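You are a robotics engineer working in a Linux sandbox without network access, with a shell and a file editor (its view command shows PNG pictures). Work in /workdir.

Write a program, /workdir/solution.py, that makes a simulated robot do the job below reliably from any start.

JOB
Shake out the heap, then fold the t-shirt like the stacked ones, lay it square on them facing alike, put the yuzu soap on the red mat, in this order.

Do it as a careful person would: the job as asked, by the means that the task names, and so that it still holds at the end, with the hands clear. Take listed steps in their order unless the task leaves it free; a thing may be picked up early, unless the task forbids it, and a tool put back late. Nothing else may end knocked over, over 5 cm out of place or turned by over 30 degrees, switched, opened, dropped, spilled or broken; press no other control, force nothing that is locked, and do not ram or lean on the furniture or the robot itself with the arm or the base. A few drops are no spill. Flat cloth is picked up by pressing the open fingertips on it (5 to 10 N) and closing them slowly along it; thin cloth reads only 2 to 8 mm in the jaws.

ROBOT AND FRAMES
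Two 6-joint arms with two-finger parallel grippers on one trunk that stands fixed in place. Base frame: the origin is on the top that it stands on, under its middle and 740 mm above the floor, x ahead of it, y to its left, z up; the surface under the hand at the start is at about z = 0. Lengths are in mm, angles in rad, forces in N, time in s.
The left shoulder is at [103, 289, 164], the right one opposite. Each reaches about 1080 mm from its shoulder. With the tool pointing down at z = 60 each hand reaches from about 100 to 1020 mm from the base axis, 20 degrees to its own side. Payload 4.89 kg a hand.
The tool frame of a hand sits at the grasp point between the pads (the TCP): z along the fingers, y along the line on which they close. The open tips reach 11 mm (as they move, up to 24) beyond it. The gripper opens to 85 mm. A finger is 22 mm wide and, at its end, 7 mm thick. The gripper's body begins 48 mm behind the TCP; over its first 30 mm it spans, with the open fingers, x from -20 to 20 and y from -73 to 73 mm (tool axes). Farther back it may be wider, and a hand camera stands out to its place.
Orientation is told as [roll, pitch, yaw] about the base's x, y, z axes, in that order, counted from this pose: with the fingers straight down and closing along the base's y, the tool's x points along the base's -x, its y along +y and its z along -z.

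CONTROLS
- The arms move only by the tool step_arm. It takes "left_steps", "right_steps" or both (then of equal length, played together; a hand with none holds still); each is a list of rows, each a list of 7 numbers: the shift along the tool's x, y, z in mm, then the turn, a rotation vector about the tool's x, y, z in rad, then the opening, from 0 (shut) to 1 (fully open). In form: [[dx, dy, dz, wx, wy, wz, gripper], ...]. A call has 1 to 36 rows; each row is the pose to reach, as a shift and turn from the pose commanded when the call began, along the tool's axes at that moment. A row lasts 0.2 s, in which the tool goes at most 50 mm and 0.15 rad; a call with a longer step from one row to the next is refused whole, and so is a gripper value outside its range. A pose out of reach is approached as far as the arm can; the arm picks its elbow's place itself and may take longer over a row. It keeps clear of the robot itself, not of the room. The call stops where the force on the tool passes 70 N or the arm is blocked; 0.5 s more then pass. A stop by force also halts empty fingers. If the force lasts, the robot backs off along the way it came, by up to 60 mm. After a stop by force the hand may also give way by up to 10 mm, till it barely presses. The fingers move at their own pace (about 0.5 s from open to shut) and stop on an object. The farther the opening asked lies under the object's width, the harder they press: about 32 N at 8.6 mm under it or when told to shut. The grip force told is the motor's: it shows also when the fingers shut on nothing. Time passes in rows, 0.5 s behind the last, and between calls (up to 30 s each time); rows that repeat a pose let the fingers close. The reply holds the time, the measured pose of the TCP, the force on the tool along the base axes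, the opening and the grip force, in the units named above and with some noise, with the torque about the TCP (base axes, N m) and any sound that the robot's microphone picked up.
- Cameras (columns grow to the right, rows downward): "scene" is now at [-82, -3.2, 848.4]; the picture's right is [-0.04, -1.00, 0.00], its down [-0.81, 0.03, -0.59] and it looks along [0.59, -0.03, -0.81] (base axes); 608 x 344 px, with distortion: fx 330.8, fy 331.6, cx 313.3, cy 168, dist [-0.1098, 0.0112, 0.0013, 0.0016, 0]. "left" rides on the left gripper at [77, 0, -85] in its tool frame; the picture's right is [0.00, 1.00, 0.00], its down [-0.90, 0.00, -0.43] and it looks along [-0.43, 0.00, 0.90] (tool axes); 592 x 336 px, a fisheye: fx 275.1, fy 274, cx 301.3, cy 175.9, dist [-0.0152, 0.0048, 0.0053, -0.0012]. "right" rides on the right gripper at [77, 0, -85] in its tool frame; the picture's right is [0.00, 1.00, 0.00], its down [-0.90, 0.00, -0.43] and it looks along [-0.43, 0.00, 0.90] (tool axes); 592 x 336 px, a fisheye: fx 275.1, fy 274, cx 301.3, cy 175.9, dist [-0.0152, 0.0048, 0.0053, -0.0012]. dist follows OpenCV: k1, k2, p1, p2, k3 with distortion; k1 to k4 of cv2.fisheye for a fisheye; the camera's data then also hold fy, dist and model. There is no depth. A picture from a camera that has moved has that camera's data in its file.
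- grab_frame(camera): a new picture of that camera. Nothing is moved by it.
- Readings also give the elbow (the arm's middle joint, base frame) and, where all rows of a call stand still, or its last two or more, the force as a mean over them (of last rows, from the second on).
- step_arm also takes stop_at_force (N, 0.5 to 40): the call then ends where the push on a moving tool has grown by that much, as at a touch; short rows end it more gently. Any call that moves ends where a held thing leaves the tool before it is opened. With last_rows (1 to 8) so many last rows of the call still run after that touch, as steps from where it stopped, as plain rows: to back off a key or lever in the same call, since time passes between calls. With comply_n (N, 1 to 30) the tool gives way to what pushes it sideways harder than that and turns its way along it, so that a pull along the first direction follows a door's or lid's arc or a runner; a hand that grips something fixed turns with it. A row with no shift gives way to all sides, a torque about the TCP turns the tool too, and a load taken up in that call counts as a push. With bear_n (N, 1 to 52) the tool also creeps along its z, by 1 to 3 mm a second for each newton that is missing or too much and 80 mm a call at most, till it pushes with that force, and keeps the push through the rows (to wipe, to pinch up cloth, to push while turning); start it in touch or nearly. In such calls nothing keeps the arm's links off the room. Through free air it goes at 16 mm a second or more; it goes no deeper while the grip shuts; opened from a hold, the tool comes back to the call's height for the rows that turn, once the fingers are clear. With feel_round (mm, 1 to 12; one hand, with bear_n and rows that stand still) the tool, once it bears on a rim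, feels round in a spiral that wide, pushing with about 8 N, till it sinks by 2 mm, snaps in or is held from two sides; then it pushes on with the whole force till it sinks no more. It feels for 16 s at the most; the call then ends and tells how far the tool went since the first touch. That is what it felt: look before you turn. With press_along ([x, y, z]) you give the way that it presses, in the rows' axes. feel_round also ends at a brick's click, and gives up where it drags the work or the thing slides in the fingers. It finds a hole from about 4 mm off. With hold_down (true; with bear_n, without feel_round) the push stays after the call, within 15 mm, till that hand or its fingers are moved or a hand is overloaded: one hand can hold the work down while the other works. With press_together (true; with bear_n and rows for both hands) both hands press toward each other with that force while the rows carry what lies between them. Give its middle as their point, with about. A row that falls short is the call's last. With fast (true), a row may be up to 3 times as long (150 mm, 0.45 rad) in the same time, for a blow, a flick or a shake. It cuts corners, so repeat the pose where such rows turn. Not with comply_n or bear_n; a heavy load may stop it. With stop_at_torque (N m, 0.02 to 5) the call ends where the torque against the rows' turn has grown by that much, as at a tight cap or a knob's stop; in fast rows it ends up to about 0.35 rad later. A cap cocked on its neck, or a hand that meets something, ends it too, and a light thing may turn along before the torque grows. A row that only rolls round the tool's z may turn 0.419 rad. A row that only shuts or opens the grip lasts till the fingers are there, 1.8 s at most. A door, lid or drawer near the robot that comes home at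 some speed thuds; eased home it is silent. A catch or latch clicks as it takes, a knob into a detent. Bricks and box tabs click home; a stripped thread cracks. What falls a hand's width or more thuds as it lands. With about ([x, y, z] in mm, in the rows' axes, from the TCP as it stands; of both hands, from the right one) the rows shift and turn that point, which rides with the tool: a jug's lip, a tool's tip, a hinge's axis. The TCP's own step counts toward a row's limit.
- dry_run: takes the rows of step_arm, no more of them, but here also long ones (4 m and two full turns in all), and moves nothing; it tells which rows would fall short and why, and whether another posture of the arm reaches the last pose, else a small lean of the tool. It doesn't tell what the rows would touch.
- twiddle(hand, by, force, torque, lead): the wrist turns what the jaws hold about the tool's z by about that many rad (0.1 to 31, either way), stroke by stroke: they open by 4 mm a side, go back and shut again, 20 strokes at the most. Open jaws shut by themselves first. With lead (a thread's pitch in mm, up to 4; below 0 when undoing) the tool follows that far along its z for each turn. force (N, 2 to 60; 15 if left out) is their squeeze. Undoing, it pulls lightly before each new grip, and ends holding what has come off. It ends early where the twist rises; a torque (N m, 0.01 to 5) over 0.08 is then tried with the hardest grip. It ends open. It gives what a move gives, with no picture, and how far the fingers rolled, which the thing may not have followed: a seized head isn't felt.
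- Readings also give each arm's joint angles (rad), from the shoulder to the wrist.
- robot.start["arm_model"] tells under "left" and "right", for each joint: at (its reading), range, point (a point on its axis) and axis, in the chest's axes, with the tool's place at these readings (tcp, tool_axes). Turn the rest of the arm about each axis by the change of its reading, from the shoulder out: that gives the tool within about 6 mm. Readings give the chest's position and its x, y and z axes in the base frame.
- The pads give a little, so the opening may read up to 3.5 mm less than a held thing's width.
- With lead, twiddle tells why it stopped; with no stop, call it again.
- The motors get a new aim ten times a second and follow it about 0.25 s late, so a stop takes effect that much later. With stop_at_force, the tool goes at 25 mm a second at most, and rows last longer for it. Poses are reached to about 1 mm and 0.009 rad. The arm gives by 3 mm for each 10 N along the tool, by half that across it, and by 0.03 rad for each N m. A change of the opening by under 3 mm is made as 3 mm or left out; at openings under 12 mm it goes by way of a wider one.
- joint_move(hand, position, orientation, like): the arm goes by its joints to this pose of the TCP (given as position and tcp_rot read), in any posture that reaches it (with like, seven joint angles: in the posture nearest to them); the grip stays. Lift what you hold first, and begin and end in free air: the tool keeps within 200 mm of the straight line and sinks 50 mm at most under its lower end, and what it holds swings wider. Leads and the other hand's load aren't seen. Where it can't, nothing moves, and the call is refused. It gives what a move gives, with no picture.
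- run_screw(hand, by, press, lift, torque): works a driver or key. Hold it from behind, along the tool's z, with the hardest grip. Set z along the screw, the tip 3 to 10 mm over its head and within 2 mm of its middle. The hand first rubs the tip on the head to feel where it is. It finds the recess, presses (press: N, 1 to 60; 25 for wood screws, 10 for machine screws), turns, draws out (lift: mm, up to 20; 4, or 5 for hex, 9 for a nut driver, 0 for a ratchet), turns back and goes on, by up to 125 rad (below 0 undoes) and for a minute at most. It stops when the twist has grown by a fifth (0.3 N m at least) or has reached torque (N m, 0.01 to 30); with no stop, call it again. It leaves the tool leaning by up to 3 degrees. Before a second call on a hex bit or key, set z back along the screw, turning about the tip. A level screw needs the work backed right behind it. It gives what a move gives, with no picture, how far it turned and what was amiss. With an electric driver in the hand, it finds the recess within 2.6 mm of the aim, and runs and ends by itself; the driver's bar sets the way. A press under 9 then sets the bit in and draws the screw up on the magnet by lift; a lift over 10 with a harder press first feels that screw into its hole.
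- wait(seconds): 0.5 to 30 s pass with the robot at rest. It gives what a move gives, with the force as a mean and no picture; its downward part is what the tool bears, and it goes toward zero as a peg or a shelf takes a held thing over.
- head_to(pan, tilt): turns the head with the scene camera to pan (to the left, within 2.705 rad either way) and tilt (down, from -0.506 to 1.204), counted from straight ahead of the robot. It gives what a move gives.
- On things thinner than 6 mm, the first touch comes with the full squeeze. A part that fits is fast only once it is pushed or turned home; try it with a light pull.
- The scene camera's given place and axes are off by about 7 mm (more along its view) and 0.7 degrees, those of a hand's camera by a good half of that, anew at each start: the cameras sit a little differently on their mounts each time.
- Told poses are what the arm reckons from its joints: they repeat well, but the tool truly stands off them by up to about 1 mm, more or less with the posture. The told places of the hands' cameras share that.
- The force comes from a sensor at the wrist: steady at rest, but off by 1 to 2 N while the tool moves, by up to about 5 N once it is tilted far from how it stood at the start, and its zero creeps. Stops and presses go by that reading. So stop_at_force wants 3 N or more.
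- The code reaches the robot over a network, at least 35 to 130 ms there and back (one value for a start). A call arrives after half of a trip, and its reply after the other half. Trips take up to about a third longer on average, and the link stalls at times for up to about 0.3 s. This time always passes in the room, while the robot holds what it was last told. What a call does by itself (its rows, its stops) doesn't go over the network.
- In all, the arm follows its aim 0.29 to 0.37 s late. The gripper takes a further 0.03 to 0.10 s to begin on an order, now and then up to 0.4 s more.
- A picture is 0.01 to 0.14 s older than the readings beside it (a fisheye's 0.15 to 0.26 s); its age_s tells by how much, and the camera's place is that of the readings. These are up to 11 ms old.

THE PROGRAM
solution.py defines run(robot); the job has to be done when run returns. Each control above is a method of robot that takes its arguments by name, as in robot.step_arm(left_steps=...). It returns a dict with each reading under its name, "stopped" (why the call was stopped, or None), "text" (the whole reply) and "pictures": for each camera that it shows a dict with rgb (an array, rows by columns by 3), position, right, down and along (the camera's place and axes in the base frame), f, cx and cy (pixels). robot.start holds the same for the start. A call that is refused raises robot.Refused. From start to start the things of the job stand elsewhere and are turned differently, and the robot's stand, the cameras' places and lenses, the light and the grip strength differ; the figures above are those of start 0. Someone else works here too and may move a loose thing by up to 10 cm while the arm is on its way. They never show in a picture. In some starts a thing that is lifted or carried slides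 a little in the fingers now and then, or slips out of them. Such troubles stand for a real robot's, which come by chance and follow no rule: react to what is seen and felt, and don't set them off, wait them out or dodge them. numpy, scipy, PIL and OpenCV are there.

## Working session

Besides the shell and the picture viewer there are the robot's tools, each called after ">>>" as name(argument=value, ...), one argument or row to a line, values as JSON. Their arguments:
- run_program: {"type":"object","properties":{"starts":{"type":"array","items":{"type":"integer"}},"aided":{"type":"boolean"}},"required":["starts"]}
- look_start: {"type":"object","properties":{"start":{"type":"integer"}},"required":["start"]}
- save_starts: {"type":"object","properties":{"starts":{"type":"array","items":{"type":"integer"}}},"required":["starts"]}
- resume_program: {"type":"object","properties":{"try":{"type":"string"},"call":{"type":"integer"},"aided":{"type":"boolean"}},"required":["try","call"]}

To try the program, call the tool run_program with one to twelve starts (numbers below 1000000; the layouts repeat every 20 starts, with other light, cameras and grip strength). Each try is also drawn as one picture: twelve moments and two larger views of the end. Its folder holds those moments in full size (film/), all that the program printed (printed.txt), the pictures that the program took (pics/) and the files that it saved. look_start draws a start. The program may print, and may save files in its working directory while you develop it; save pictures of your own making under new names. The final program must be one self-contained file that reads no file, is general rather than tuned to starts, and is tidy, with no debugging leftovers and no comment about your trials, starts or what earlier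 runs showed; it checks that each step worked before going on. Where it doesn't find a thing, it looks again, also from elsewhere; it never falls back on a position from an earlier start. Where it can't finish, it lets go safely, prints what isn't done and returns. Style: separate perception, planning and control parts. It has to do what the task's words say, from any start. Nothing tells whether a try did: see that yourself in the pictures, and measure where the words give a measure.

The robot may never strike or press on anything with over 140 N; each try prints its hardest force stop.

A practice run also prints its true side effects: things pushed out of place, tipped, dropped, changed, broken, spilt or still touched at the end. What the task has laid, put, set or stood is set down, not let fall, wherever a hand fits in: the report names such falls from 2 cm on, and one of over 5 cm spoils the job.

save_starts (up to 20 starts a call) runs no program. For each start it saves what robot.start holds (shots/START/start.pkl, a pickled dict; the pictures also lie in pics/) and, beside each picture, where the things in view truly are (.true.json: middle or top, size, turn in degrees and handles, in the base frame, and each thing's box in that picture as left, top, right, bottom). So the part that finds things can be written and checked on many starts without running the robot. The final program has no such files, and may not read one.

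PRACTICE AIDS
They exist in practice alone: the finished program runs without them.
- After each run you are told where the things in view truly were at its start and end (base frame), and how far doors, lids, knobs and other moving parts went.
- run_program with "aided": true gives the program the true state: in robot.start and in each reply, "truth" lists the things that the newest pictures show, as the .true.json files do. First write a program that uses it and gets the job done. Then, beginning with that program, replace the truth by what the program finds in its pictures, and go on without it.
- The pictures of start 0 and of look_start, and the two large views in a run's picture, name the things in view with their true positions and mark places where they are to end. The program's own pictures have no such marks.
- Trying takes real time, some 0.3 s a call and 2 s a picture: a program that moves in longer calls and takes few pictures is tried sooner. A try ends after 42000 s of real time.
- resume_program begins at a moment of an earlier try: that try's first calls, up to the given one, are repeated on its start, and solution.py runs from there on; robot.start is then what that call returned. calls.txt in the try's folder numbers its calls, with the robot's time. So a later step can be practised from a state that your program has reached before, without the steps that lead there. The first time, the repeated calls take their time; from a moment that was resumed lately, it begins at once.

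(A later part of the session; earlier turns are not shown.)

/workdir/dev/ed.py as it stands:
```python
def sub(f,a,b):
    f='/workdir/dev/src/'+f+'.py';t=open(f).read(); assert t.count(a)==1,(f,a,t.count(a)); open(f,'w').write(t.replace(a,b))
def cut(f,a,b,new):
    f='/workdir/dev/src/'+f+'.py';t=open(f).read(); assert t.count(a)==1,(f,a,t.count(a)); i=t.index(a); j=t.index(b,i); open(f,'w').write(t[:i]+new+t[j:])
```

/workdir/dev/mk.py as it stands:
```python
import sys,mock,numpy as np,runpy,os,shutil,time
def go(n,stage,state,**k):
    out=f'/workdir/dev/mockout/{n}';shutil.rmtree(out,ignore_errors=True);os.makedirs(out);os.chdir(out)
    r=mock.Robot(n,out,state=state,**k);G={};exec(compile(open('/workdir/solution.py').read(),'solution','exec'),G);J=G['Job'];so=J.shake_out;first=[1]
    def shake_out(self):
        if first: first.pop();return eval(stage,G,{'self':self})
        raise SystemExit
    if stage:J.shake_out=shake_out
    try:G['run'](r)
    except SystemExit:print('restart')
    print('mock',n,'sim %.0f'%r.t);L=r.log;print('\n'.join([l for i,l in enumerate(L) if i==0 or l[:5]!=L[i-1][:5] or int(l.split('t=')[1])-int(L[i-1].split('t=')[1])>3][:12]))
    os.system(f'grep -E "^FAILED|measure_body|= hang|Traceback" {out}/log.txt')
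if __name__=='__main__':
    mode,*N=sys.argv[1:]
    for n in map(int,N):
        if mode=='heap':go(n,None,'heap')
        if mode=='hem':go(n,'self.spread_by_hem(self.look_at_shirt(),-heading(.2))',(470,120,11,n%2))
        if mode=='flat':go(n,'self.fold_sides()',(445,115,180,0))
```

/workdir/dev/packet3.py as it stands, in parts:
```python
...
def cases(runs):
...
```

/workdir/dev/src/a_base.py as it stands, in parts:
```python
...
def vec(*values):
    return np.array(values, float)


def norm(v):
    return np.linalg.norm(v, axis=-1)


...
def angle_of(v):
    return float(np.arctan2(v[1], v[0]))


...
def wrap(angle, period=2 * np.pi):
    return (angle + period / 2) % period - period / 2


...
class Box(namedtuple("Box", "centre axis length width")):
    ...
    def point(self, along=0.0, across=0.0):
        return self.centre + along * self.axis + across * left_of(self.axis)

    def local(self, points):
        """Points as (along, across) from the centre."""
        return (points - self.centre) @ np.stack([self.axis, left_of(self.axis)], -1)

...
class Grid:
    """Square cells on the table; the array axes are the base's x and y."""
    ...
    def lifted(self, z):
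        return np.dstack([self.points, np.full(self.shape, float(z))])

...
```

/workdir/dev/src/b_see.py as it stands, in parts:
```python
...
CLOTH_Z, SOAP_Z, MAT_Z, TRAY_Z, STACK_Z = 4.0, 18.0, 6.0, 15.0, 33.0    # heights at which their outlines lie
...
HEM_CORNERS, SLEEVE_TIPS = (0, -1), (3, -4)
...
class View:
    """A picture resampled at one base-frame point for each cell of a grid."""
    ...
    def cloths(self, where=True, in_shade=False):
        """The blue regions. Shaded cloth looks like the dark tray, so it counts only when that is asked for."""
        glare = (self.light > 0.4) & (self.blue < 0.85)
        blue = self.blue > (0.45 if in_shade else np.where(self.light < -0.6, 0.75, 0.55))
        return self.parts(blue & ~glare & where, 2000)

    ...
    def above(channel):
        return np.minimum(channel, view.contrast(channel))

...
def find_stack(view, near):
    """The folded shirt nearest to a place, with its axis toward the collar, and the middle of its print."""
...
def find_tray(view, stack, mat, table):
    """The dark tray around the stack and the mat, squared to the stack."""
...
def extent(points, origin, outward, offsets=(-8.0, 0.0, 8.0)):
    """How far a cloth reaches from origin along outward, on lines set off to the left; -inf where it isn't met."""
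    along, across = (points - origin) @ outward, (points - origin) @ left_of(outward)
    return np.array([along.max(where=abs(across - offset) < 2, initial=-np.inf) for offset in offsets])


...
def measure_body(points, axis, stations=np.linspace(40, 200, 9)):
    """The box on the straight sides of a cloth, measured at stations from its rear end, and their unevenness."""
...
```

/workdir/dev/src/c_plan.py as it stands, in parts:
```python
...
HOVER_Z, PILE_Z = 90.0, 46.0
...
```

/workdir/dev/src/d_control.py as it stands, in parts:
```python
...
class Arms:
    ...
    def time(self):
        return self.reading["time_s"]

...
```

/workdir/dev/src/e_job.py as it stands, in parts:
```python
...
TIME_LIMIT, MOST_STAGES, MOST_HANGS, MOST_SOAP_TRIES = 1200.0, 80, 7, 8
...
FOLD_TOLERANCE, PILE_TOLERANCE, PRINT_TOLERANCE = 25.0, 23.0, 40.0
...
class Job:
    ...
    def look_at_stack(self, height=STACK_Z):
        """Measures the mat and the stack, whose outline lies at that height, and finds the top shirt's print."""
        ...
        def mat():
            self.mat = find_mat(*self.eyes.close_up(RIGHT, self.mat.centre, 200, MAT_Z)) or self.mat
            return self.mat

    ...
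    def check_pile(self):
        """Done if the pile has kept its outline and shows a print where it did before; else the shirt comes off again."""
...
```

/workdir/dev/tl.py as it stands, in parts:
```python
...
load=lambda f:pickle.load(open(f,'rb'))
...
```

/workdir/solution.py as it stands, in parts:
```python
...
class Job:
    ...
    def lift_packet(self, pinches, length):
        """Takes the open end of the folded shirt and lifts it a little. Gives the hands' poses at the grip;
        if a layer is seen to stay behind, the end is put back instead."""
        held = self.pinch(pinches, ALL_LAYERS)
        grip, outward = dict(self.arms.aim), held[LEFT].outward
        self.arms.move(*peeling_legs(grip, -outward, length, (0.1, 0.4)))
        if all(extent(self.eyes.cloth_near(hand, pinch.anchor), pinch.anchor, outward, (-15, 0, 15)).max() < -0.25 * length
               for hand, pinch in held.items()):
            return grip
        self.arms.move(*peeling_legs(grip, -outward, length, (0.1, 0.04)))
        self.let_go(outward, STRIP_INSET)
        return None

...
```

```bash
cd /workdir/dev; python3 pile2.py 026 /tmp/x.png | grep corners | cut -c1-220;  python3 pile2.py 021 /tmp/x.png | cut -c1-220
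```

```text
          corners seen [106.  97.] [-106.  104.] [ -99. -111.] [ 112. -101.] true [109. 100.] [-104.  106.] [-104. -106.] [111. -97.] z 59.0 82.0 own [109.  48.] [ 97. -45.] [  18. -110.] [41. 65.] [113.  -4.]
          corners seen [117.  99.] [-108.  103.] [-101. -115.] [ 110. -102.] true [125.  90.] [-107.  110.] [-103. -110.] [  95. -108.] z 59.0 83.0 own [122.  34.] [ 96. -71.] [31.  1.] [-1. 35.] [121.  19.]
          corners seen [101. 101.] [-117.  102.] [-115. -111.] [  95. -105.] true [ 96. 103.] [-117.   98.] [-115. -115.] [ 105. -107.] z 59.0 83.0 own [93. 36.] [101. -66.] [-11. -46.] [ 9. 26.] [104.  12.]
          corners seen [110.  89.] [-116.  110.] [-109. -106.] [ 104. -102.] true [102.  97.] [-108.  114.] [-104. -107.] [ 107. -104.] z 59.0 83.0 own [99. 37.] [104. -47.] [21. 31.] [23. 18.] [115.   3.]
          corners seen [101.  96.] [-114.  101.] [-112. -114.] [ 111. -100.] true [106.  96.] [-109.  106.] [-115. -107.] [ 109. -100.] z 60.0 89.0 own [94. 13.] [108. -63.] [ 3. 24.] [-11.  37.] [110.  -1.]
          corners seen [104. 106.] [-103.  124.] [-121.  -86.] [108. -80.] true [109. 105.] [-106.  119.] [-117.  -90.] [107. -80.] z 61.0 88.0 own [93. 53.] [ 87. -40.] [-6. 10.] [  6. -20.] [106. -12.]
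          corners seen [111.  98.] [-108.  108.] [-107. -106.] [112. -96.] true [110. 101.] [-108.  107.] [-107. -107.] [107. -95.] z 59.0 82.0 own [110.  37.] [ 98. -45.] [25. 35.] [  7. -36.] [118.   7.]
          corners seen [102. 101.] [-126.  104.] [-119. -113.] [  97. -100.] true [105. 103.] [-122.  102.] [-107. -114.] [  95. -105.] z 59.0 89.0 own [94. 49.] [ 92. -51.] [ 31. -84.] [24. 75.] [109.   2.]
          corners seen [102. 104.] [-115.  101.] [-107. -119.] [ 104. -102.] true [102. 103.] [-113.  104.] [-106. -118.] [ 105. -104.] z 60.0 82.0 own [98. 50.] [105. -42.] [ -6. -53.] [31. 68.] [111.  -1.]
          corners seen [115.  98.] [-101.  107.] [-117. -106.] [ 106. -109.] true [105. 100.] [-100.  107.] [-113. -106.] [ 107. -108.] z 60.0 88.0 own [93. 13.] [105. -65.] [33. 25.] [11. -4.] [118.   9.]
          corners seen [111. 100.] [-102.  118.] [-106.  -97.] [ 109. -100.] true [119. 106.] [-103.  117.] [-106.  -96.] [106. -94.] z 60.0 87.0 own [111.  50.] [ 99. -42.] [15.  4.] [ -5. -44.] [115. -10.]
          corners seen [102. 103.] [-114.  100.] [-112. -114.] [ 111. -106.] true [108. 107.] [-110.  102.] [-111. -111.] [ 109. -103.] z 59.0 88.0 own [107.  46.] [ 98. -33.] [6. 4.] [ 20. -27.] [120.  -2.]
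81/d067_ stack [-3.4 -4.3] 239 217 pile along [-132. -122.   99.  115.] across [-117. -111.  105.  113.] ('box', 246, 231, 2, 'fill', np.float64(0.9), 'print', [-40.0, 0.0])
          corners seen [ 86. 100.] [-129.  103.] [-107. -109.] [ 100. -108.] true [98. 96.] [-126.  103.] [-102. -107.] [  97. -100.] z 60.0 84.0 own [92. 42.] [ 77. -52.] [23. 22.] [  3. -20.] [108.  13.]
84/d128_ stack [ 0.4 -2.4] 239 217 pile along [-128. -121.  104.  118.] across [-110. -101.  107.  115.] ('box', 244, 220, -1, 'fill', np.float64(0.94), 'print', [-28.0, 4.0])
          corners seen [102. 100.] [-119.  111.] [-125. -102.] [  89. -109.] true [ 97. 105.] [-120.  110.] [-124. -101.] [  97. -104.] z 59.0 80.0 own [87. 51.] [102. -46.] [ 37. -58.] [6. 2.] [108.  14.]
85/d082_ stack [-3.7 -3.9] 239 217 pile along [-136. -128.   98.  111.] across [-116. -107.   98.  104.] ('box', 245, 219, 2, 'fill', np.float64(0.94), 'print', [-35.0, -0.0])
          corners seen [ 96. 100.] [-128.   99.] [-124. -113.] [  89. -103.] true [94. 97.] [-124.  102.] [-120. -110.] [  94. -105.] z 58.0 81.0 own [87. 52.] [ 91. -52.] [ 32. -70.] [15. 54.] [104.  13.]
89/d072_ stack [-2.3 -7. ] 238 217 pile along [-127. -118.  107.  125.] across [-124. -113.   99.  106.] ('box', 247, 226, 3, 'fill', np.float64(0.92), 'print', [-27.0, -12.0])
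          corners seen [98. 99.] [-123.   96.] [-113. -114.] [ 107. -102.] true [ 98. 103.] [-123.  100.] [-109. -115.] [ 109. -103.] z 58.0 81.0 own [96. 54.] [ 92. -43.] [ 49. -38.] [ -7. -26.] [115.  -2.]
90/d082_ stack [-1.8 -3.2] 239 216 pile along [-127. -120.  100.  115.] across [-120. -109.  101.  107.] ('box', 242, 227, -1, 'fill', np.float64(0.91), 'print', [-30.0, -9.0])
          corners seen [ 96. 102.] [-113.  104.] [-123. -116.] [  88. -107.] true [ 98. 109.] [-114.  103.] [-117. -118.] [  95. -107.] z 59.0 83.0 own [101.  65.] [ 95. -45.] [ 37. -75.] [-0. 87.] [104.  -0.]
93/d104_ stack [-4. -1.] 238 216 pile along [-139. -132.   96.  111.] across [-110. -102.  106.  113.] ('box', 249, 222, 2, 'fill', np.float64(0.93), 'print', [-42.0, 16.0])
          corners seen [ 91. 103.] [-127.  112.] [-132. -105.] [  84. -103.] true [ 91. 108.] [-126.  114.] [-127. -111.] [  90. -104.] z 58.0 81.0 own [88. 45.] [ 86. -59.] [ 27. -34.] [5. 5.] [105.   7.]
94/d067_ stack [-2.7 -2.9] 240 218 pile along [-128. -120.  104.  122.] across [-117. -107.  110.  121.] ('box', 247, 237, -3, 'fill', np.float64(0.89), 'print', [-36.0, 7.0])
          corners seen [103. 102.] [-111.  118.] [-115. -109.] [ 89. -98.] true [106. 106.] [-109.  123.] [-109. -109.] [ 94. -94.] z 59.0 88.0 own [101.  58.] [ 80. -51.] [ 31. -43.] [  2. -12.] [108.  -7.]
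95/d063_ stack [ 0.2 -2.7] 239 216 pile along [-126. -118.  110.  130.] across [-110. -103.  107.  115.] ('box', 255, 225, 1, 'fill', np.float64(0.91), 'print', [-27.0, -5.0])
          corners seen [109.  98.] [-120.  109.] [-116. -106.] [ 108. -102.] true [ 97. 109.] [-113.  112.] [-112. -106.] [  99. -103.] z 58.0 81.0 own [88. 46.] [107. -47.] [ 5. 29.] [ 4. -6.] [114.  -9.]
96/d083_ stack [-0.8  0.6] 240 218 pile along [-129. -123.  103.  117.] across [-107. -100.  109.  115.] ('box', 245, 221, 1, 'fill', np.float64(0.94), 'print', [-31.0, 14.0])
          corners seen [ 97. 113.] [-123.  105.] [-115. -105.] [ 102. -100.] true [100. 115.] [-118.  108.] [-122. -106.] [ 102. -102.] z 58.0 80.0 own [102.  55.] [ 86. -66.] [ 22. -72.] [12. 36.] [106.  13.]
97/d081_ stack [-2.4 -2.4] 240 219 pile along [-135. -128.  101.  119.] across [-110. -102.  110.  123.] ('box', 251, 231, -2, 'fill', np.float64(0.9), 'print', [-37.0, 0.0])
          corners seen [ 84. 112.] [-118.  118.] [-130. -103.] [ 89. -98.] true [ 90. 116.] [-114.  123.] [-132. -100.] [  92. -100.] z 57.0 80.0 own [94. 63.] [ 91. -44.] [-7. 38.] [ -7. -20.] [109. -12.]
98/d072_ stack [-1.  -4.2] 239 218 pile along [-125. -118.  109.  124.] across [-124. -113.   99.  106.] ('box', 246, 228, 2, 'fill', np.float64(0.93), 'print', [-30.0, -13.0])
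          corners seen [ 97. 102.] [-115.  100.] [-115. -120.] [ 111. -104.] true [ 93. 104.] [-118.   98.] [-114. -118.] [ 113. -105.] z 58.0 81.0 own [94. 48.] [104. -45.] [ 0. 34.] [ 14. -19.] [115. -10.]
99/d082_ stack [1.4 1.5] 239 217 pile along [-124. -118.  109.  125.] across [-105.  -98.  123.  132.] ('box', 248, 237, -1, 'fill', np.float64(0.92), 'print', [-35.0, 9.0])
          corners seen [104. 110.] [-106.  126.] [-120. -102.] [ 99. -93.] true [107. 115.] [-107.  129.] [-120. -104.] [ 99. -94.] z 57.0 86.0 own [83. 77.] [ 99. -40.] [10. 23.] [24. 13.] [112. -11.]
99/d145_ stack [1.8 1.5] 238 217 pile along [-126. -117.  108.  130.] across [-116. -106.  118.  125.] ('box', 251, 241, 3, 'fill', np.float64(0.89), 'print', [-32.0, 5.0])
          corners seen [ 91. 118.] [-116.  120.] [-102. -113.] [ 108. -103.] true [ 96. 117.] [-118.  123.] [-100. -117.] [ 101. -104.] z 58.0 88.0 own [87. 63.] [ 94. -43.] [-6. 21.] [16. -2.] [112. -12.]
```

View /tmp/pk.png

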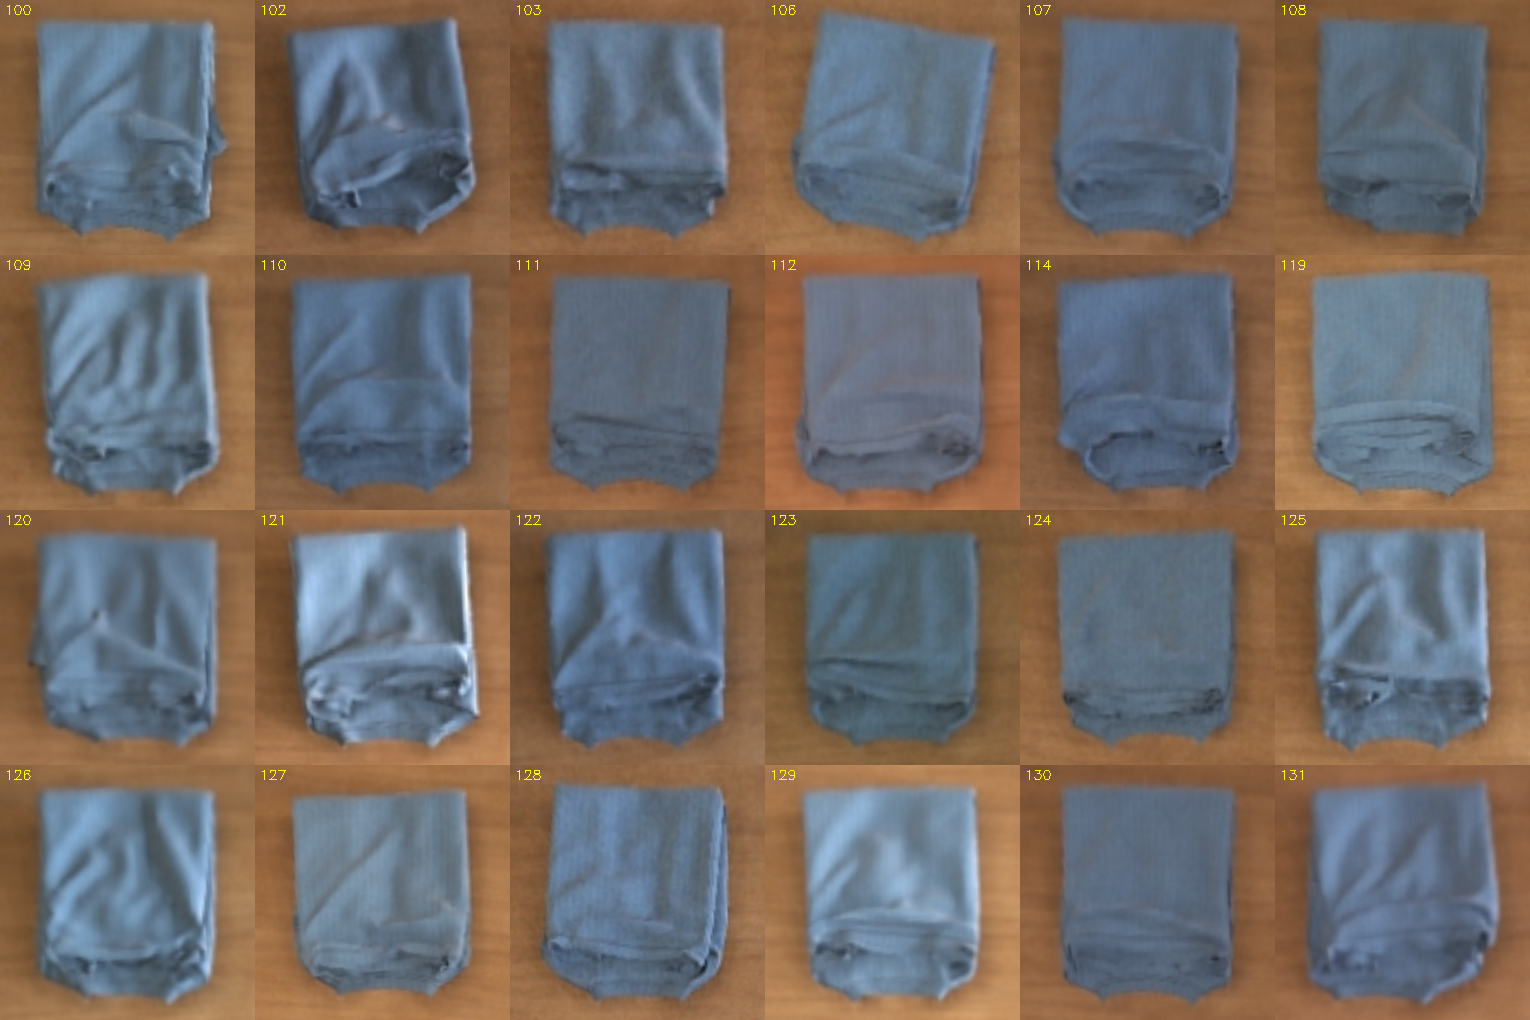

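```bash
cd /workdir/dev; cat > neck3.py <<'EOF'
from packet3 import *
for n,flat,strip,packet,a,p2 in cases(sys.argv[1:]):
    c0=a['position'][:2]+vec(77,0);g=Grid(c0-330,c0+330,1.5);va=View(a,g,g.lifted(STACK_Z))
    S,e0=find_stack(va,c0);v=View(p2,g,g.lifted(62));pile,e=find_stack(v,S.centre)
    out=[]
    for P,body in((g.points[va.cloths()[0]],S),(g.points[v.cloths()[0]],pile)):
        offsets = np.arange(-110.0, 111.0, 2.5)
        top = ndimage.gaussian_filter1d(np.maximum(extent(P, body.centre, body.axis, offsets), 0), 2)
        middles = offsets[abs(offsets) <= 40]
        notch = sum(weight * np.interp(middles + shift, offsets, top) for shift, weight in ((-50, 1), (-20, -1), (20, -1), (50, 1)))
        n2 = sum(weight * np.interp(middles + shift, offsets, top) for shift, weight in ((-50, 1), (-25, -.5), (25, -.5), (50, 1),(-70,-.5),(70,-.5)))
        out.append('notch %5.1f at %3.0f'%(notch.max(),middles[notch.argmax()]))
    print(n,*out,'print in pile',pile.local(e).round())
EOF
python3 neck3.py 021 026 027
python3 - <<'EOF'
import sys;sys.path.insert(0,'/workdir/dev')
from tl import *
for r in sorted(glob.glob('/workdir/runs/026_*')):
    o=[]
    for s in('fold_sides.look_at_shirt_scene','fold_in_half.look_at_shirt_scene','put_on_stack.look_at_shirt_scene','check_pile.look_at_stack_right','end_scene'):
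        fs=sorted(glob.glob(r+'/*'+s+'.pkl'));f=fs[-2 if 'sides' in s else -1]
        t=load(f)['truth'].get('blue t-shirt');o.append(t and (t['centre'][2],t['top_z'],t['lies_open']))
    print(r[-3:],o)
EOF
```

```text
81 notch   7.3 at   2 notch  17.1 at   8 print in pile [-34.   4.]
84 notch   5.1 at   2 notch  15.2 at  15 print in pile [-23.   2.]
85 notch   5.8 at   2 notch  14.3 at  10 print in pile [-23.   4.]
89 notch   5.5 at   2 notch  18.3 at   0 print in pile [-26.  -4.]
90 notch   6.4 at   2 notch  15.9 at   2 print in pile [-23.  -2.]
93 notch   6.1 at   0 notch   9.7 at   5 print in pile [-27.  12.]
94 notch   7.3 at   0 notch  24.1 at   0 print in pile [-32.   7.]
95 notch   5.8 at   2 notch  25.4 at -10 print in pile [-29.  -8.]
96 notch   6.2 at   2 notch  12.8 at   5 print in pile [-25.  10.]
97 notch   7.0 at   2 notch  18.9 at  -8 print in pile [-29.  -4.]
98 notch   5.7 at   2 notch  10.5 at  -8 print in pile [-29.  -6.]
99 notch   4.8 at   2 notch  14.9 at -20 print in pile [-33.  -3.]
100 notch   5.1 at   2 notch  28.0 at   2 print in pile [-25.  -4.]
102 notch   5.7 at   0 notch  14.9 at  18 print in pile [-32.  14.]
103 notch   6.3 at   2 notch  14.5 at  12 print in pile [-24.   5.]
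106 notch   6.9 at   0 notch  13.2 at  -2 print in pile [-39.   3.]
107 notch   6.1 at   2 notch   1.5 at  -2 print in pile [-33.   8.]
108 notch   5.1 at   0 notch   4.6 at -35 print in pile [-35.   0.]
109 notch   6.0 at   2 notch  17.1 at   0 print in pile [-32.   6.]
110 notch   6.8 at   2 notch  18.1 at  -2 print in pile [-15.   4.]
111 notch   6.2 at   0 notch  24.0 at  -2 print in pile [-26.  -2.]
112 notch   5.9 at   2 notch  10.6 at   8 print in pile [-33.   5.]
114 notch   6.1 at   2 notch  13.1 at  -5 print in pile [-35.   1.]
119 notch   5.2 at   0 notch  18.5 at  -2 print in pile [-25.  -3.]
120 notch   6.0 at   2 notch   5.7 at -25 print in pile [-32. -13.]
121 notch   6.8 at   2 notch  27.2 at  -2 print in pile [-34.  -4.]
122 notch   6.1 at   2 notch  21.0 at   8 print in pile [-18.  12.]
123 notch   5.7 at   2 notch  14.0 at  -8 print in pile [-35.   5.]
124 notch   4.5 at   2 notch  11.8 at   0 print in pile [-25.  -0.]
125 notch   6.2 at   2 notch  22.3 at  15 print in pile [-22.  14.]
126 notch   5.4 at   2 notch  19.2 at  -2 print in pile [-37.  -7.]
127 notch   6.3 at   2 notch   6.3 at   0 print in pile [-42.   5.]
128 notch   5.7 at   2 notch   4.2 at -18 print in pile [-34.   2.]
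129 notch   5.5 at   2 notch  16.2 at   2 print in pile [-29.   4.]
130 notch   6.7 at   0 notch  23.9 at   0 print in pile [-31.  -4.]
131 notch   6.9 at   5 notch   4.5 at  28 print in pile [-35.  23.]
100 [(5.0, 33.0, 0.92), (7.0, 34.0, 0.56), (12.0, 40.0, 0.29), (59.0, 82.0, 0.28), (59.0, 82.0, 0.28)]
102 [(4.0, 35.0, 0.94), (7.0, 41.0, 0.56), (13.0, 42.0, 0.29), (59.0, 83.0, 0.29), (59.0, 83.0, 0.29)]
103 [(4.0, 29.0, 0.94), (7.0, 39.0, 0.55), (12.0, 39.0, 0.3), (59.0, 83.0, 0.27), (59.0, 83.0, 0.27)]
106 [(4.0, 31.0, 0.93), (7.0, 50.0, 0.57), (12.0, 44.0, 0.3), (59.0, 83.0, 0.28), (59.0, 83.0, 0.28)]
107 [(5.0, 32.0, 0.92), (8.0, 48.0, 0.55), (13.0, 44.0, 0.29), (60.0, 89.0, 0.28), (60.0, 89.0, 0.28)]
108 [(6.0, 34.0, 0.88), (9.0, 41.0, 0.53), (13.0, 45.0, 0.28), (61.0, 88.0, 0.27), (61.0, 88.0, 0.27)]
109 [(4.0, 29.0, 0.94), (8.0, 38.0, 0.55), (12.0, 38.0, 0.29), (59.0, 82.0, 0.28), (59.0, 82.0, 0.28)]
110 [(5.0, 34.0, 0.95), (7.0, 35.0, 0.58), (12.0, 39.0, 0.3), (59.0, 89.0, 0.29), (59.0, 89.0, 0.29)]
111 [(4.0, 30.0, 0.93), (7.0, 34.0, 0.57), (12.0, 35.0, 0.29), (60.0, 82.0, 0.28), (60.0, 82.0, 0.28)]
112 [(4.0, 29.0, 0.95), (7.0, 33.0, 0.55), (12.0, 38.0, 0.3), (60.0, 88.0, 0.28), (60.0, 88.0, 0.28)]
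114 [(5.0, 34.0, 0.92), (8.0, 50.0, 0.55), (13.0, 44.0, 0.29), (60.0, 87.0, 0.28), (60.0, 87.0, 0.28)]
119 [(4.0, 28.0, 0.94), (8.0, 45.0, 0.55), (13.0, 43.0, 0.3), (59.0, 88.0, 0.29), (59.0, 88.0, 0.29)]
```

```bash
cd /workdir/dev; cat ed.py; cat build.sh; cat > /tmp/e1.py <<'EOF'
import sys;sys.path.insert(0,'/workdir/dev')
from ed import sub
B,E='b_see','e_job'
import inspect,ed
src=inspect.getsource(ed)
if "src/" not in src: B,E='/workdir/dev/src/b_see.py','/workdir/dev/src/e_job.py'
print(B,E)
EOF
python3 /tmp/e1.py; grep -n "emblem\|stack" src/x_dev.py mock.py mk.py droptest.py | head -30
```

```text
def sub(f,a,b):
    f='/workdir/dev/src/'+f+'.py';t=open(f).read(); assert t.count(a)==1,(f,a,t.count(a)); open(f,'w').write(t.replace(a,b))
def cut(f,a,b,new):
    f='/workdir/dev/src/'+f+'.py';t=open(f).read(); assert t.count(a)==1,(f,a,t.count(a)); i=t.index(a); j=t.index(b,i); open(f,'w').write(t[:i]+new+t[j:])
# build.sh final | build.sh dev 'dict(...)'
cd /workdir
python3 - "$@" <<'P'
import pickle,sys
t=''.join(open('dev/src/'+f+'.py').read() for f in 'a_base b_see c_plan d_control e_job'.split())
if sys.argv[1]=='dev':
    S={};import os
    for i in sorted(map(int,os.listdir('shots'))):
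        s=pickle.load(open(f'shots/{i}/start.pkl','rb'));S[i]=s['left_position']+s['right_position']
    t+=open('dev/src/x_dev.py').read().replace('%STARTS%',str(S)).replace('%SETTINGS%',sys.argv[2])
open('solution.py','w').write(t)
P
b_see e_job
src/x_dev.py:14:            if isinstance(fr.f_locals.get('self'),Job) and fr.f_code.co_name not in('<lambda>','<dictcomp>','<genexpr>','<listcomp>','fold_and_stack'): names.append(fr.f_code.co_name); S['job']=fr.f_locals['self']
src/x_dev.py:31:            pickle.dump(dict(pic=pic,err=err,stack=S['job'].stack and tuple(S['job'].stack) if E else None,truth=dict(S['T']),reading={k:v for k,v in A.reading.items() if k not in('pictures','text')},links2=A.arm_links(LEFT)+A.arm_links(RIGHT) if camera=='scene' else A.finger_links(camera)),open(name+'.pkl','wb'))
src/x_dev.py:51:    for n in('find_mat','find_soap','find_stack','find_tray','measure_body','find_neck','fit_lay','camera_error','find_flat_body','pinch_near','roomy_place','end_pinches','side_pinches'): watch(None,n)
src/x_dev.py:67:        J=S['job'];s=J.stack
src/x_dev.py:69:        J.look_at_stack(62)
mock.py:9:POLY=np.vstack([HALF,HALF[-2:0:-1]*[1,-1]])
mock.py:157:            if n>1:P=np.vstack([p+(q-p)*np.arange(n)[:,None]/n for p,q in zip(P,np.roll(P,-1,0))])
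mock.py:162:            im2=im.copy();gx,gy=np.meshgrid(np.arange(-100,770,3.),np.arange(-750,590,3.));uv=proj(c,np.dstack([gx,gy,0*gx])).reshape(-1,2).round().astype(int);ok=(uv[:,0]>=0)&(uv[:,0]<W)&(uv[:,1]>=0)&(uv[:,1]<H)
droptest.py:25:            self.move_soap(RIGHT,self.mat.centre,way_round_stack(self.stack,self.mat,self.arms.feet[RIGHT])[::-1],lambda:SOAP_REST,37)
droptest.py:26:    Job.fold_and_stack=fold
```

```bash
cd /workdir/dev; cp -r src old/src027; cat > /tmp/e1.py <<'EOF'
import sys;sys.path.insert(0,'/workdir/dev')
from ed import sub,cut
sub('b_see','''Lay = namedtuple("Lay", "match hem sleeves")
''','''Pile = namedtuple("Pile", "points box emblem")
Lay = namedtuple("Lay", "match hem sleeves")
''')
sub('b_see','''"""The folded shirt nearest to a place, with its axis toward the collar, and the middle of its print."""''',
'''"""The pile nearest to a place. Its box's axis points to the top shirt's collar; its emblem is the print's middle."""''')
sub('b_see','''            return box._replace(axis=-np.sign(box.local(emblem)[0]) * box.axis), emblem
''','''            return Pile(view.grid.points[cloth], box._replace(axis=-np.sign(box.local(emblem)[0]) * box.axis), emblem)
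''')
sub('b_see','''HEM_CORNERS, SLEEVE_TIPS = (0, -1), (3, -4)
''','''HEM_CORNERS, SLEEVE_TIPS = (0, -1), (3, -4)
MOST_MISFIT, MOST_JUT = 25.0, 15.0    # of a neatly folded shirt on its pile
''')
sub('b_see','''    return body.point(body.length / 2, middles[notch.argmax()])
''','''    return body.point(body.length / 2, middles[notch.argmax()])


def untidiness(pile, before):
    """The worst flaw of a shirt that was laid on a pile, as a share of what a neat one may have."""
    stack, size = before.box, vec(before.box.length, before.box.width)
    body, _ = measure_body(pile.points, stack.axis, np.linspace(30, 190, 9))
    if not body:
        return np.inf
    size_error = abs(vec(pile.box.length, pile.box.width) - size).max()
    overhang = (abs(stack.local(pile.points)) - size / 2).max()
    off_middle = abs(pile.box.local(pile.emblem)[1])
    print_shift = norm(pile.emblem - before.emblem) / 1.5    # it also shifts with the line of the cross fold
    jut = abs(body.local(pile.points)[:, 1]).max() - body.width / 2
    collar_gap = stack.length / 2 - stack.local(pile.points)[:, 0].max()
    return max(max(size_error, overhang, off_middle, print_shift) / MOST_MISFIT, max(jut, collar_gap) / MOST_JUT)
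''')
sub('e_job','''FOLD_TOLERANCE, PILE_TOLERANCE, PRINT_TOLERANCE = 25.0, 23.0, 40.0
''','''FOLD_TOLERANCE = 25.0
TIDY = 0.65    # an untidier pile is made anew while there is ample time
''')
sub('e_job','self.room = self.stack = self.emblem = self.mat = None','self.room = self.stack = self.mat = None')
sub('e_job','''            self.stack, _ = mat and find_stack(stack_level, mat.centre) or (None, None)
            if self.stack:
                break
''','''            pile = mat and find_stack(stack_level, mat.centre)
            if pile:
                break
''')
sub('e_job','''        tray = find_tray(tray_level, self.stack, mat, table)
        self.stack, self.emblem = self.look_at_stack()
''','''        self.stack, tray = pile.box, find_tray(tray_level, pile.box, mat, table)
        self.stack = self.look_at_stack().box
''')
sub('e_job','''"""Measures the mat and the stack, whose outline lies at that height, and finds the top shirt's print."""''','''"""Measures the mat and the pile, whose outline lies at that height, from above."""''')
sub('e_job','''            found = find_stack(stack_level, self.stack.centre)
            if found:
                return found
''','''            pile = find_stack(stack_level, self.stack.centre)
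            if pile:
                return pile
''')
sub('e_job','''        self.stack, self.emblem = self.look_at_stack()
        for _ in range(3):''','''        before = self.look_at_stack()
        self.stack = before.box
        for _ in range(3):''')
sub('e_job','''                return self.check_pile
''','''                return lambda: self.check_pile(before)
''')
cut('e_job','    def check_pile(self):','    def take_back','''    def check_pile(self, before):
        """Done if the pile is neat; else the shirt comes off again."""
        try:
            pile = self.look_at_stack(PILE_Z + 16)
        except Failed:
            return self.take_back
        allowed = np.interp(self.arms.time() / TIME_LIMIT, (0.3, 0.8), (TIDY, 1.0))
        return None if untidiness(pile, before) < allowed else self.take_back

''')
EOF
python3 /tmp/e1.py; cat > untidy3.py <<'EOF'
from packet3 import *
for n,flat,strip,packet,a,p2 in cases(sys.argv[1:]):
    c0=a['position'][:2]+vec(77,0);g=Grid(c0-330,c0+330,1.5)
    before=find_stack(View(a,g,g.lifted(STACK_Z)),c0);pile=find_stack(View(p2,g,g.lifted(62)),before.box.centre)
    stack, size = before.box, vec(before.box.length, before.box.width);body, _ = measure_body(pile.points, stack.axis, np.linspace(30, 190, 9))
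    print(n,'%.2f'%untidiness(pile,before),'size',(vec(pile.box.length, pile.box.width) - size).round(),'over %.0f mid %.0f shift %.0f jut %.0f gap %.0f'%((abs(stack.local(pile.points)) - size / 2).max(),pile.box.local(pile.emblem)[1],norm(pile.emblem - before.emblem),abs(body.local(pile.points)[:, 1]).max() - body.width / 2,stack.length / 2 - stack.local(pile.points)[:, 0].max()),'turn %.0f'%np.degrees(wrap(angle_of(body.axis)-angle_of(stack.axis))))
EOF
python3 untidy3.py 020 021 026 027
```

```text
60 0.73 size [-3. -1.] over 18 mid 12 shift 6 jut 4 gap -7 turn 6
61 0.88 size [ 7. -4.] over 19 mid 4 shift 22 jut 3 gap 13 turn 1
62 0.71 size [13. -7.] over 18 mid 1 shift 20 jut 7 gap -18 turn -0
63 0.44 size [ 4. -1.] over 9 mid 11 shift 10 jut 4 gap 4 turn 3
66 0.60 size [-5. 15.] over 8 mid 2 shift 12 jut 5 gap -1 turn -1
67 0.46 size [-4.  4.] over 9 mid 0 shift 15 jut 3 gap 7 turn 1
68 0.53 size [0. 4.] over 13 mid 8 shift 16 jut 4 gap 8 turn 2
69 0.71 size [9. 2.] over 11 mid 3 shift 27 jut 2 gap 1 turn 4
71 0.90 size [-4.  1.] over 9 mid 8 shift 19 jut 3 gap 14 turn -1
72 0.89 size [3. 4.] over 17 mid 8 shift 28 jut 3 gap 13 turn -0
75 0.65 size [-1. -2.] over 9 mid -2 shift 24 jut 3 gap 6 turn 3
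76 0.71 size [10. -4.] over 12 mid 18 shift 18 jut 3 gap -2 turn 2
81 0.51 size [ 6. 13.] over 9 mid 4 shift 5 jut 3 gap 2 turn 1
84 0.33 size [5. 3.] over 8 mid 2 shift 5 jut 4 gap 2 turn -2
85 0.48 size [6. 1.] over 12 mid 4 shift 5 jut 2 gap 5 turn -0
89 0.46 size [9. 9.] over 7 mid -4 shift 17 jut 3 gap -7 turn 2
90 0.39 size [ 2. 10.] over 6 mid -2 shift 14 jut 5 gap 3 turn 1
93 0.66 size [11.  8.] over 17 mid 12 shift 10 jut 3 gap 6 turn -2
94 0.80 size [ 7. 20.] over 16 mid 7 shift 1 jut 6 gap -5 turn -0
95 0.64 size [16.  7.] over 11 mid -8 shift 13 jut 4 gap -11 turn 1
96 0.40 size [5. 4.] over 8 mid 10 shift 7 jut 2 gap 3 turn 1
97 0.63 size [12. 12.] over 16 mid -4 shift 6 jut 7 gap -2 turn -2
98 0.45 size [ 7. 10.] over 11 mid -6 shift 17 jut 3 gap -5 turn 2
99 1.01 size [12. 25.] over 17 mid -3 shift 3 jut 5 gap -8 turn 1
100 0.50 size [11.  7.] over 12 mid -4 shift 19 jut 7 gap -12 turn -1
102 0.56 size [8. 4.] over 14 mid 14 shift 12 jut 3 gap -14 turn -2
103 0.30 size [1. 3.] over 6 mid 5 shift 7 jut 3 gap 4 turn -0
106 0.54 size [ 4. 12.] over 13 mid 3 shift 3 jut 3 gap -6 turn 1
107 0.33 size [4. 8.] over 6 mid 8 shift 2 jut 4 gap -2 turn 0
108 0.66 size [-1.  3.] over 16 mid 0 shift 9 jut 2 gap 9 turn -4
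109 0.44 size [8. 4.] over 11 mid 6 shift 9 jut 4 gap -11 turn -1
110 0.39 size [5. 7.] over 6 mid 4 shift 14 jut 5 gap 1 turn 1
111 0.39 size [5. 9.] over 6 mid -2 shift 15 jut 5 gap -5 turn 1
112 0.53 size [ 2. 13.] over 13 mid 5 shift 6 jut 3 gap -5 turn 0
114 0.46 size [8. 3.] over 11 mid 1 shift 7 jut 3 gap -11 turn -3
119 0.51 size [9. 5.] over 12 mid -3 shift 19 jut 3 gap -12 turn 0
120 0.68 size [-0. 17.] over 16 mid -13 shift 17 jut 10 gap 7 turn 1
121 0.44 size [11.  9.] over 8 mid -4 shift 12 jut 7 gap -5 turn -0
122 0.52 size [13.  8.] over 9 mid 12 shift 18 jut 5 gap -9 turn -0
123 0.44 size [ 4. 11.] over 6 mid 5 shift 3 jut 5 gap -2 turn 2
124 0.57 size [11.  7.] over 14 mid -0 shift 18 jut 5 gap -14 turn 2
125 0.55 size [12. -1.] over 11 mid 14 shift 7 jut 2 gap -2 turn 1
126 0.41 size [3. 7.] over 9 mid -7 shift 15 jut 2 gap -9 turn -3
127 0.29 size [3. 7.] over 6 mid 5 shift 6 jut 3 gap -3 turn 2
128 0.78 size [-10.  13.] over 8 mid 2 shift 10 jut 2 gap 12 turn 1
129 0.37 size [7. 9.] over 6 mid 4 shift 5 jut 4 gap -3 turn 1
130 0.39 size [5. 4.] over 9 mid -4 shift 15 jut 5 gap -9 turn 1
131 0.90 size [-0. 21.] over 14 mid 23 shift 18 jut 6 gap 4 turn -2
```

```bash
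cd /workdir/dev; sed -n 40,80p src/x_dev.py | cut -c1-200; sh build.sh dev 'dict(FOLD_TOLERANCE=100,TIDY=100)'; sed -i 's/< -0.25 \* length/< 1e9/' ../solution.py; timeout 550 python3 mk.py flat 1 2>&1 | tail -25 | cut -c1-200
```

```text
    def watch(owner,name,before=None,after=None,tell=True):
        g=G[name] if owner is None else getattr(owner,name)
        def w(*a,**k):
            if before: before()
            r=g(*a,**k)
            if tell: log('=',name,show(r))
            if after: after()
            return r
        G.__setitem__(name,w) if owner is None else setattr(owner,name,w)
    pics=lambda tag,*cams:lambda:[P.grab_frame(c,tag) for c in cams]
    late=lambda fn:lambda:fn() if any(k in where() for k in('fold','put_on','hem')) else None
    for n in('find_mat','find_soap','find_stack','find_tray','measure_body','find_neck','fit_lay','camera_error','find_flat_body','pinch_near','roomy_place','end_pinches','side_pinches'): watch(None,n
    g=refit
    def refit2(pinch,points):
        r=g(pinch,points)
        if sys._getframe(1).f_code.co_name!='corner_pinch': log('= refit',show(pinch.anchor),'->',r and show(r.anchor-pinch.anchor))
        return r
    G['refit']=refit2
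    watch(Job,'hang',after=pics('+hang','scene')); watch(Eyes,'hanging_print'); watch(Arms,'tip_height')
    watch(Job,'pinch',after=late(pics('+held',*HANDS)),tell=False)
    watch(None,'leaving_legs',before=late(pics('+down','scene',*HANDS)),tell=False)
    mv=Arms.move
    def move(self,*legs,**k):
        if self.time()>G.get('HARD_LIMIT',1e9) and 'soap' not in where() and 'withdraw' not in where() and not any(k in where() for k in('fold_','put_on','check','take_back')): raise robot.Refused('de
        return mv(self,*legs,**k)
    Arms.move=move
    def pat():
        J=S['job'];s=J.stack
        J.arms.move(*[Leg({RIGHT:Goal(at(s.point(a,c),PILE_Z+z),angle_of(s.axis),UPRIGHT,75.)},STEADY,2) for a,c in((-95,45),(-95,-45),(-30,-45),(-30,45),(40,45),(40,-45)) for z in(55,11,11,55)])
        J.look_at_stack(62)
    if G.get('PAT',0): watch(Job,'check_pile',after=pat,tell=False)
    watch(Job,'put_down',after=pics('+put','scene'),tell=False)
    watch(Job,'withdraw',after=pics('+end','scene',RIGHT),tell=False)
    Failed.__init__=lambda s,m:log('FAILED',where(),m)
    G.update(%SETTINGS%); log('idx',idx,%SETTINGS%)
    try: _run(P)
    except Exception: log(traceback.format_exc()); print(traceback.format_exc()[-600:])
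    log('TRUTH',S['T'])
= measure_body (([446.62 115.14] [-1.   -0.01] 466.20 350.03) 4.98)
= measure_body (([446.08 105.2 ] [-1.   -0.02] 462.93 195.06) 49.95)
= measure_body (([419.04 107.69] [-1.   -0.09] 244.47 205.97) 10.19)
= measure_body (([ 453.65 -339.83] [1.  0.1] 264.07 217.31) 23.60)
mock 1 sim 121
```

```bash
cd /workdir/dev; sh build.sh final; cp -r src old/src028; cd ..; python3 -m pyflakes solution.py 2>/dev/null; python3 -c "import solution"; grep -n "PILE_TOL\|PRINT_TOL\|self.emblem" solution.py
```

```text
(no output)
```

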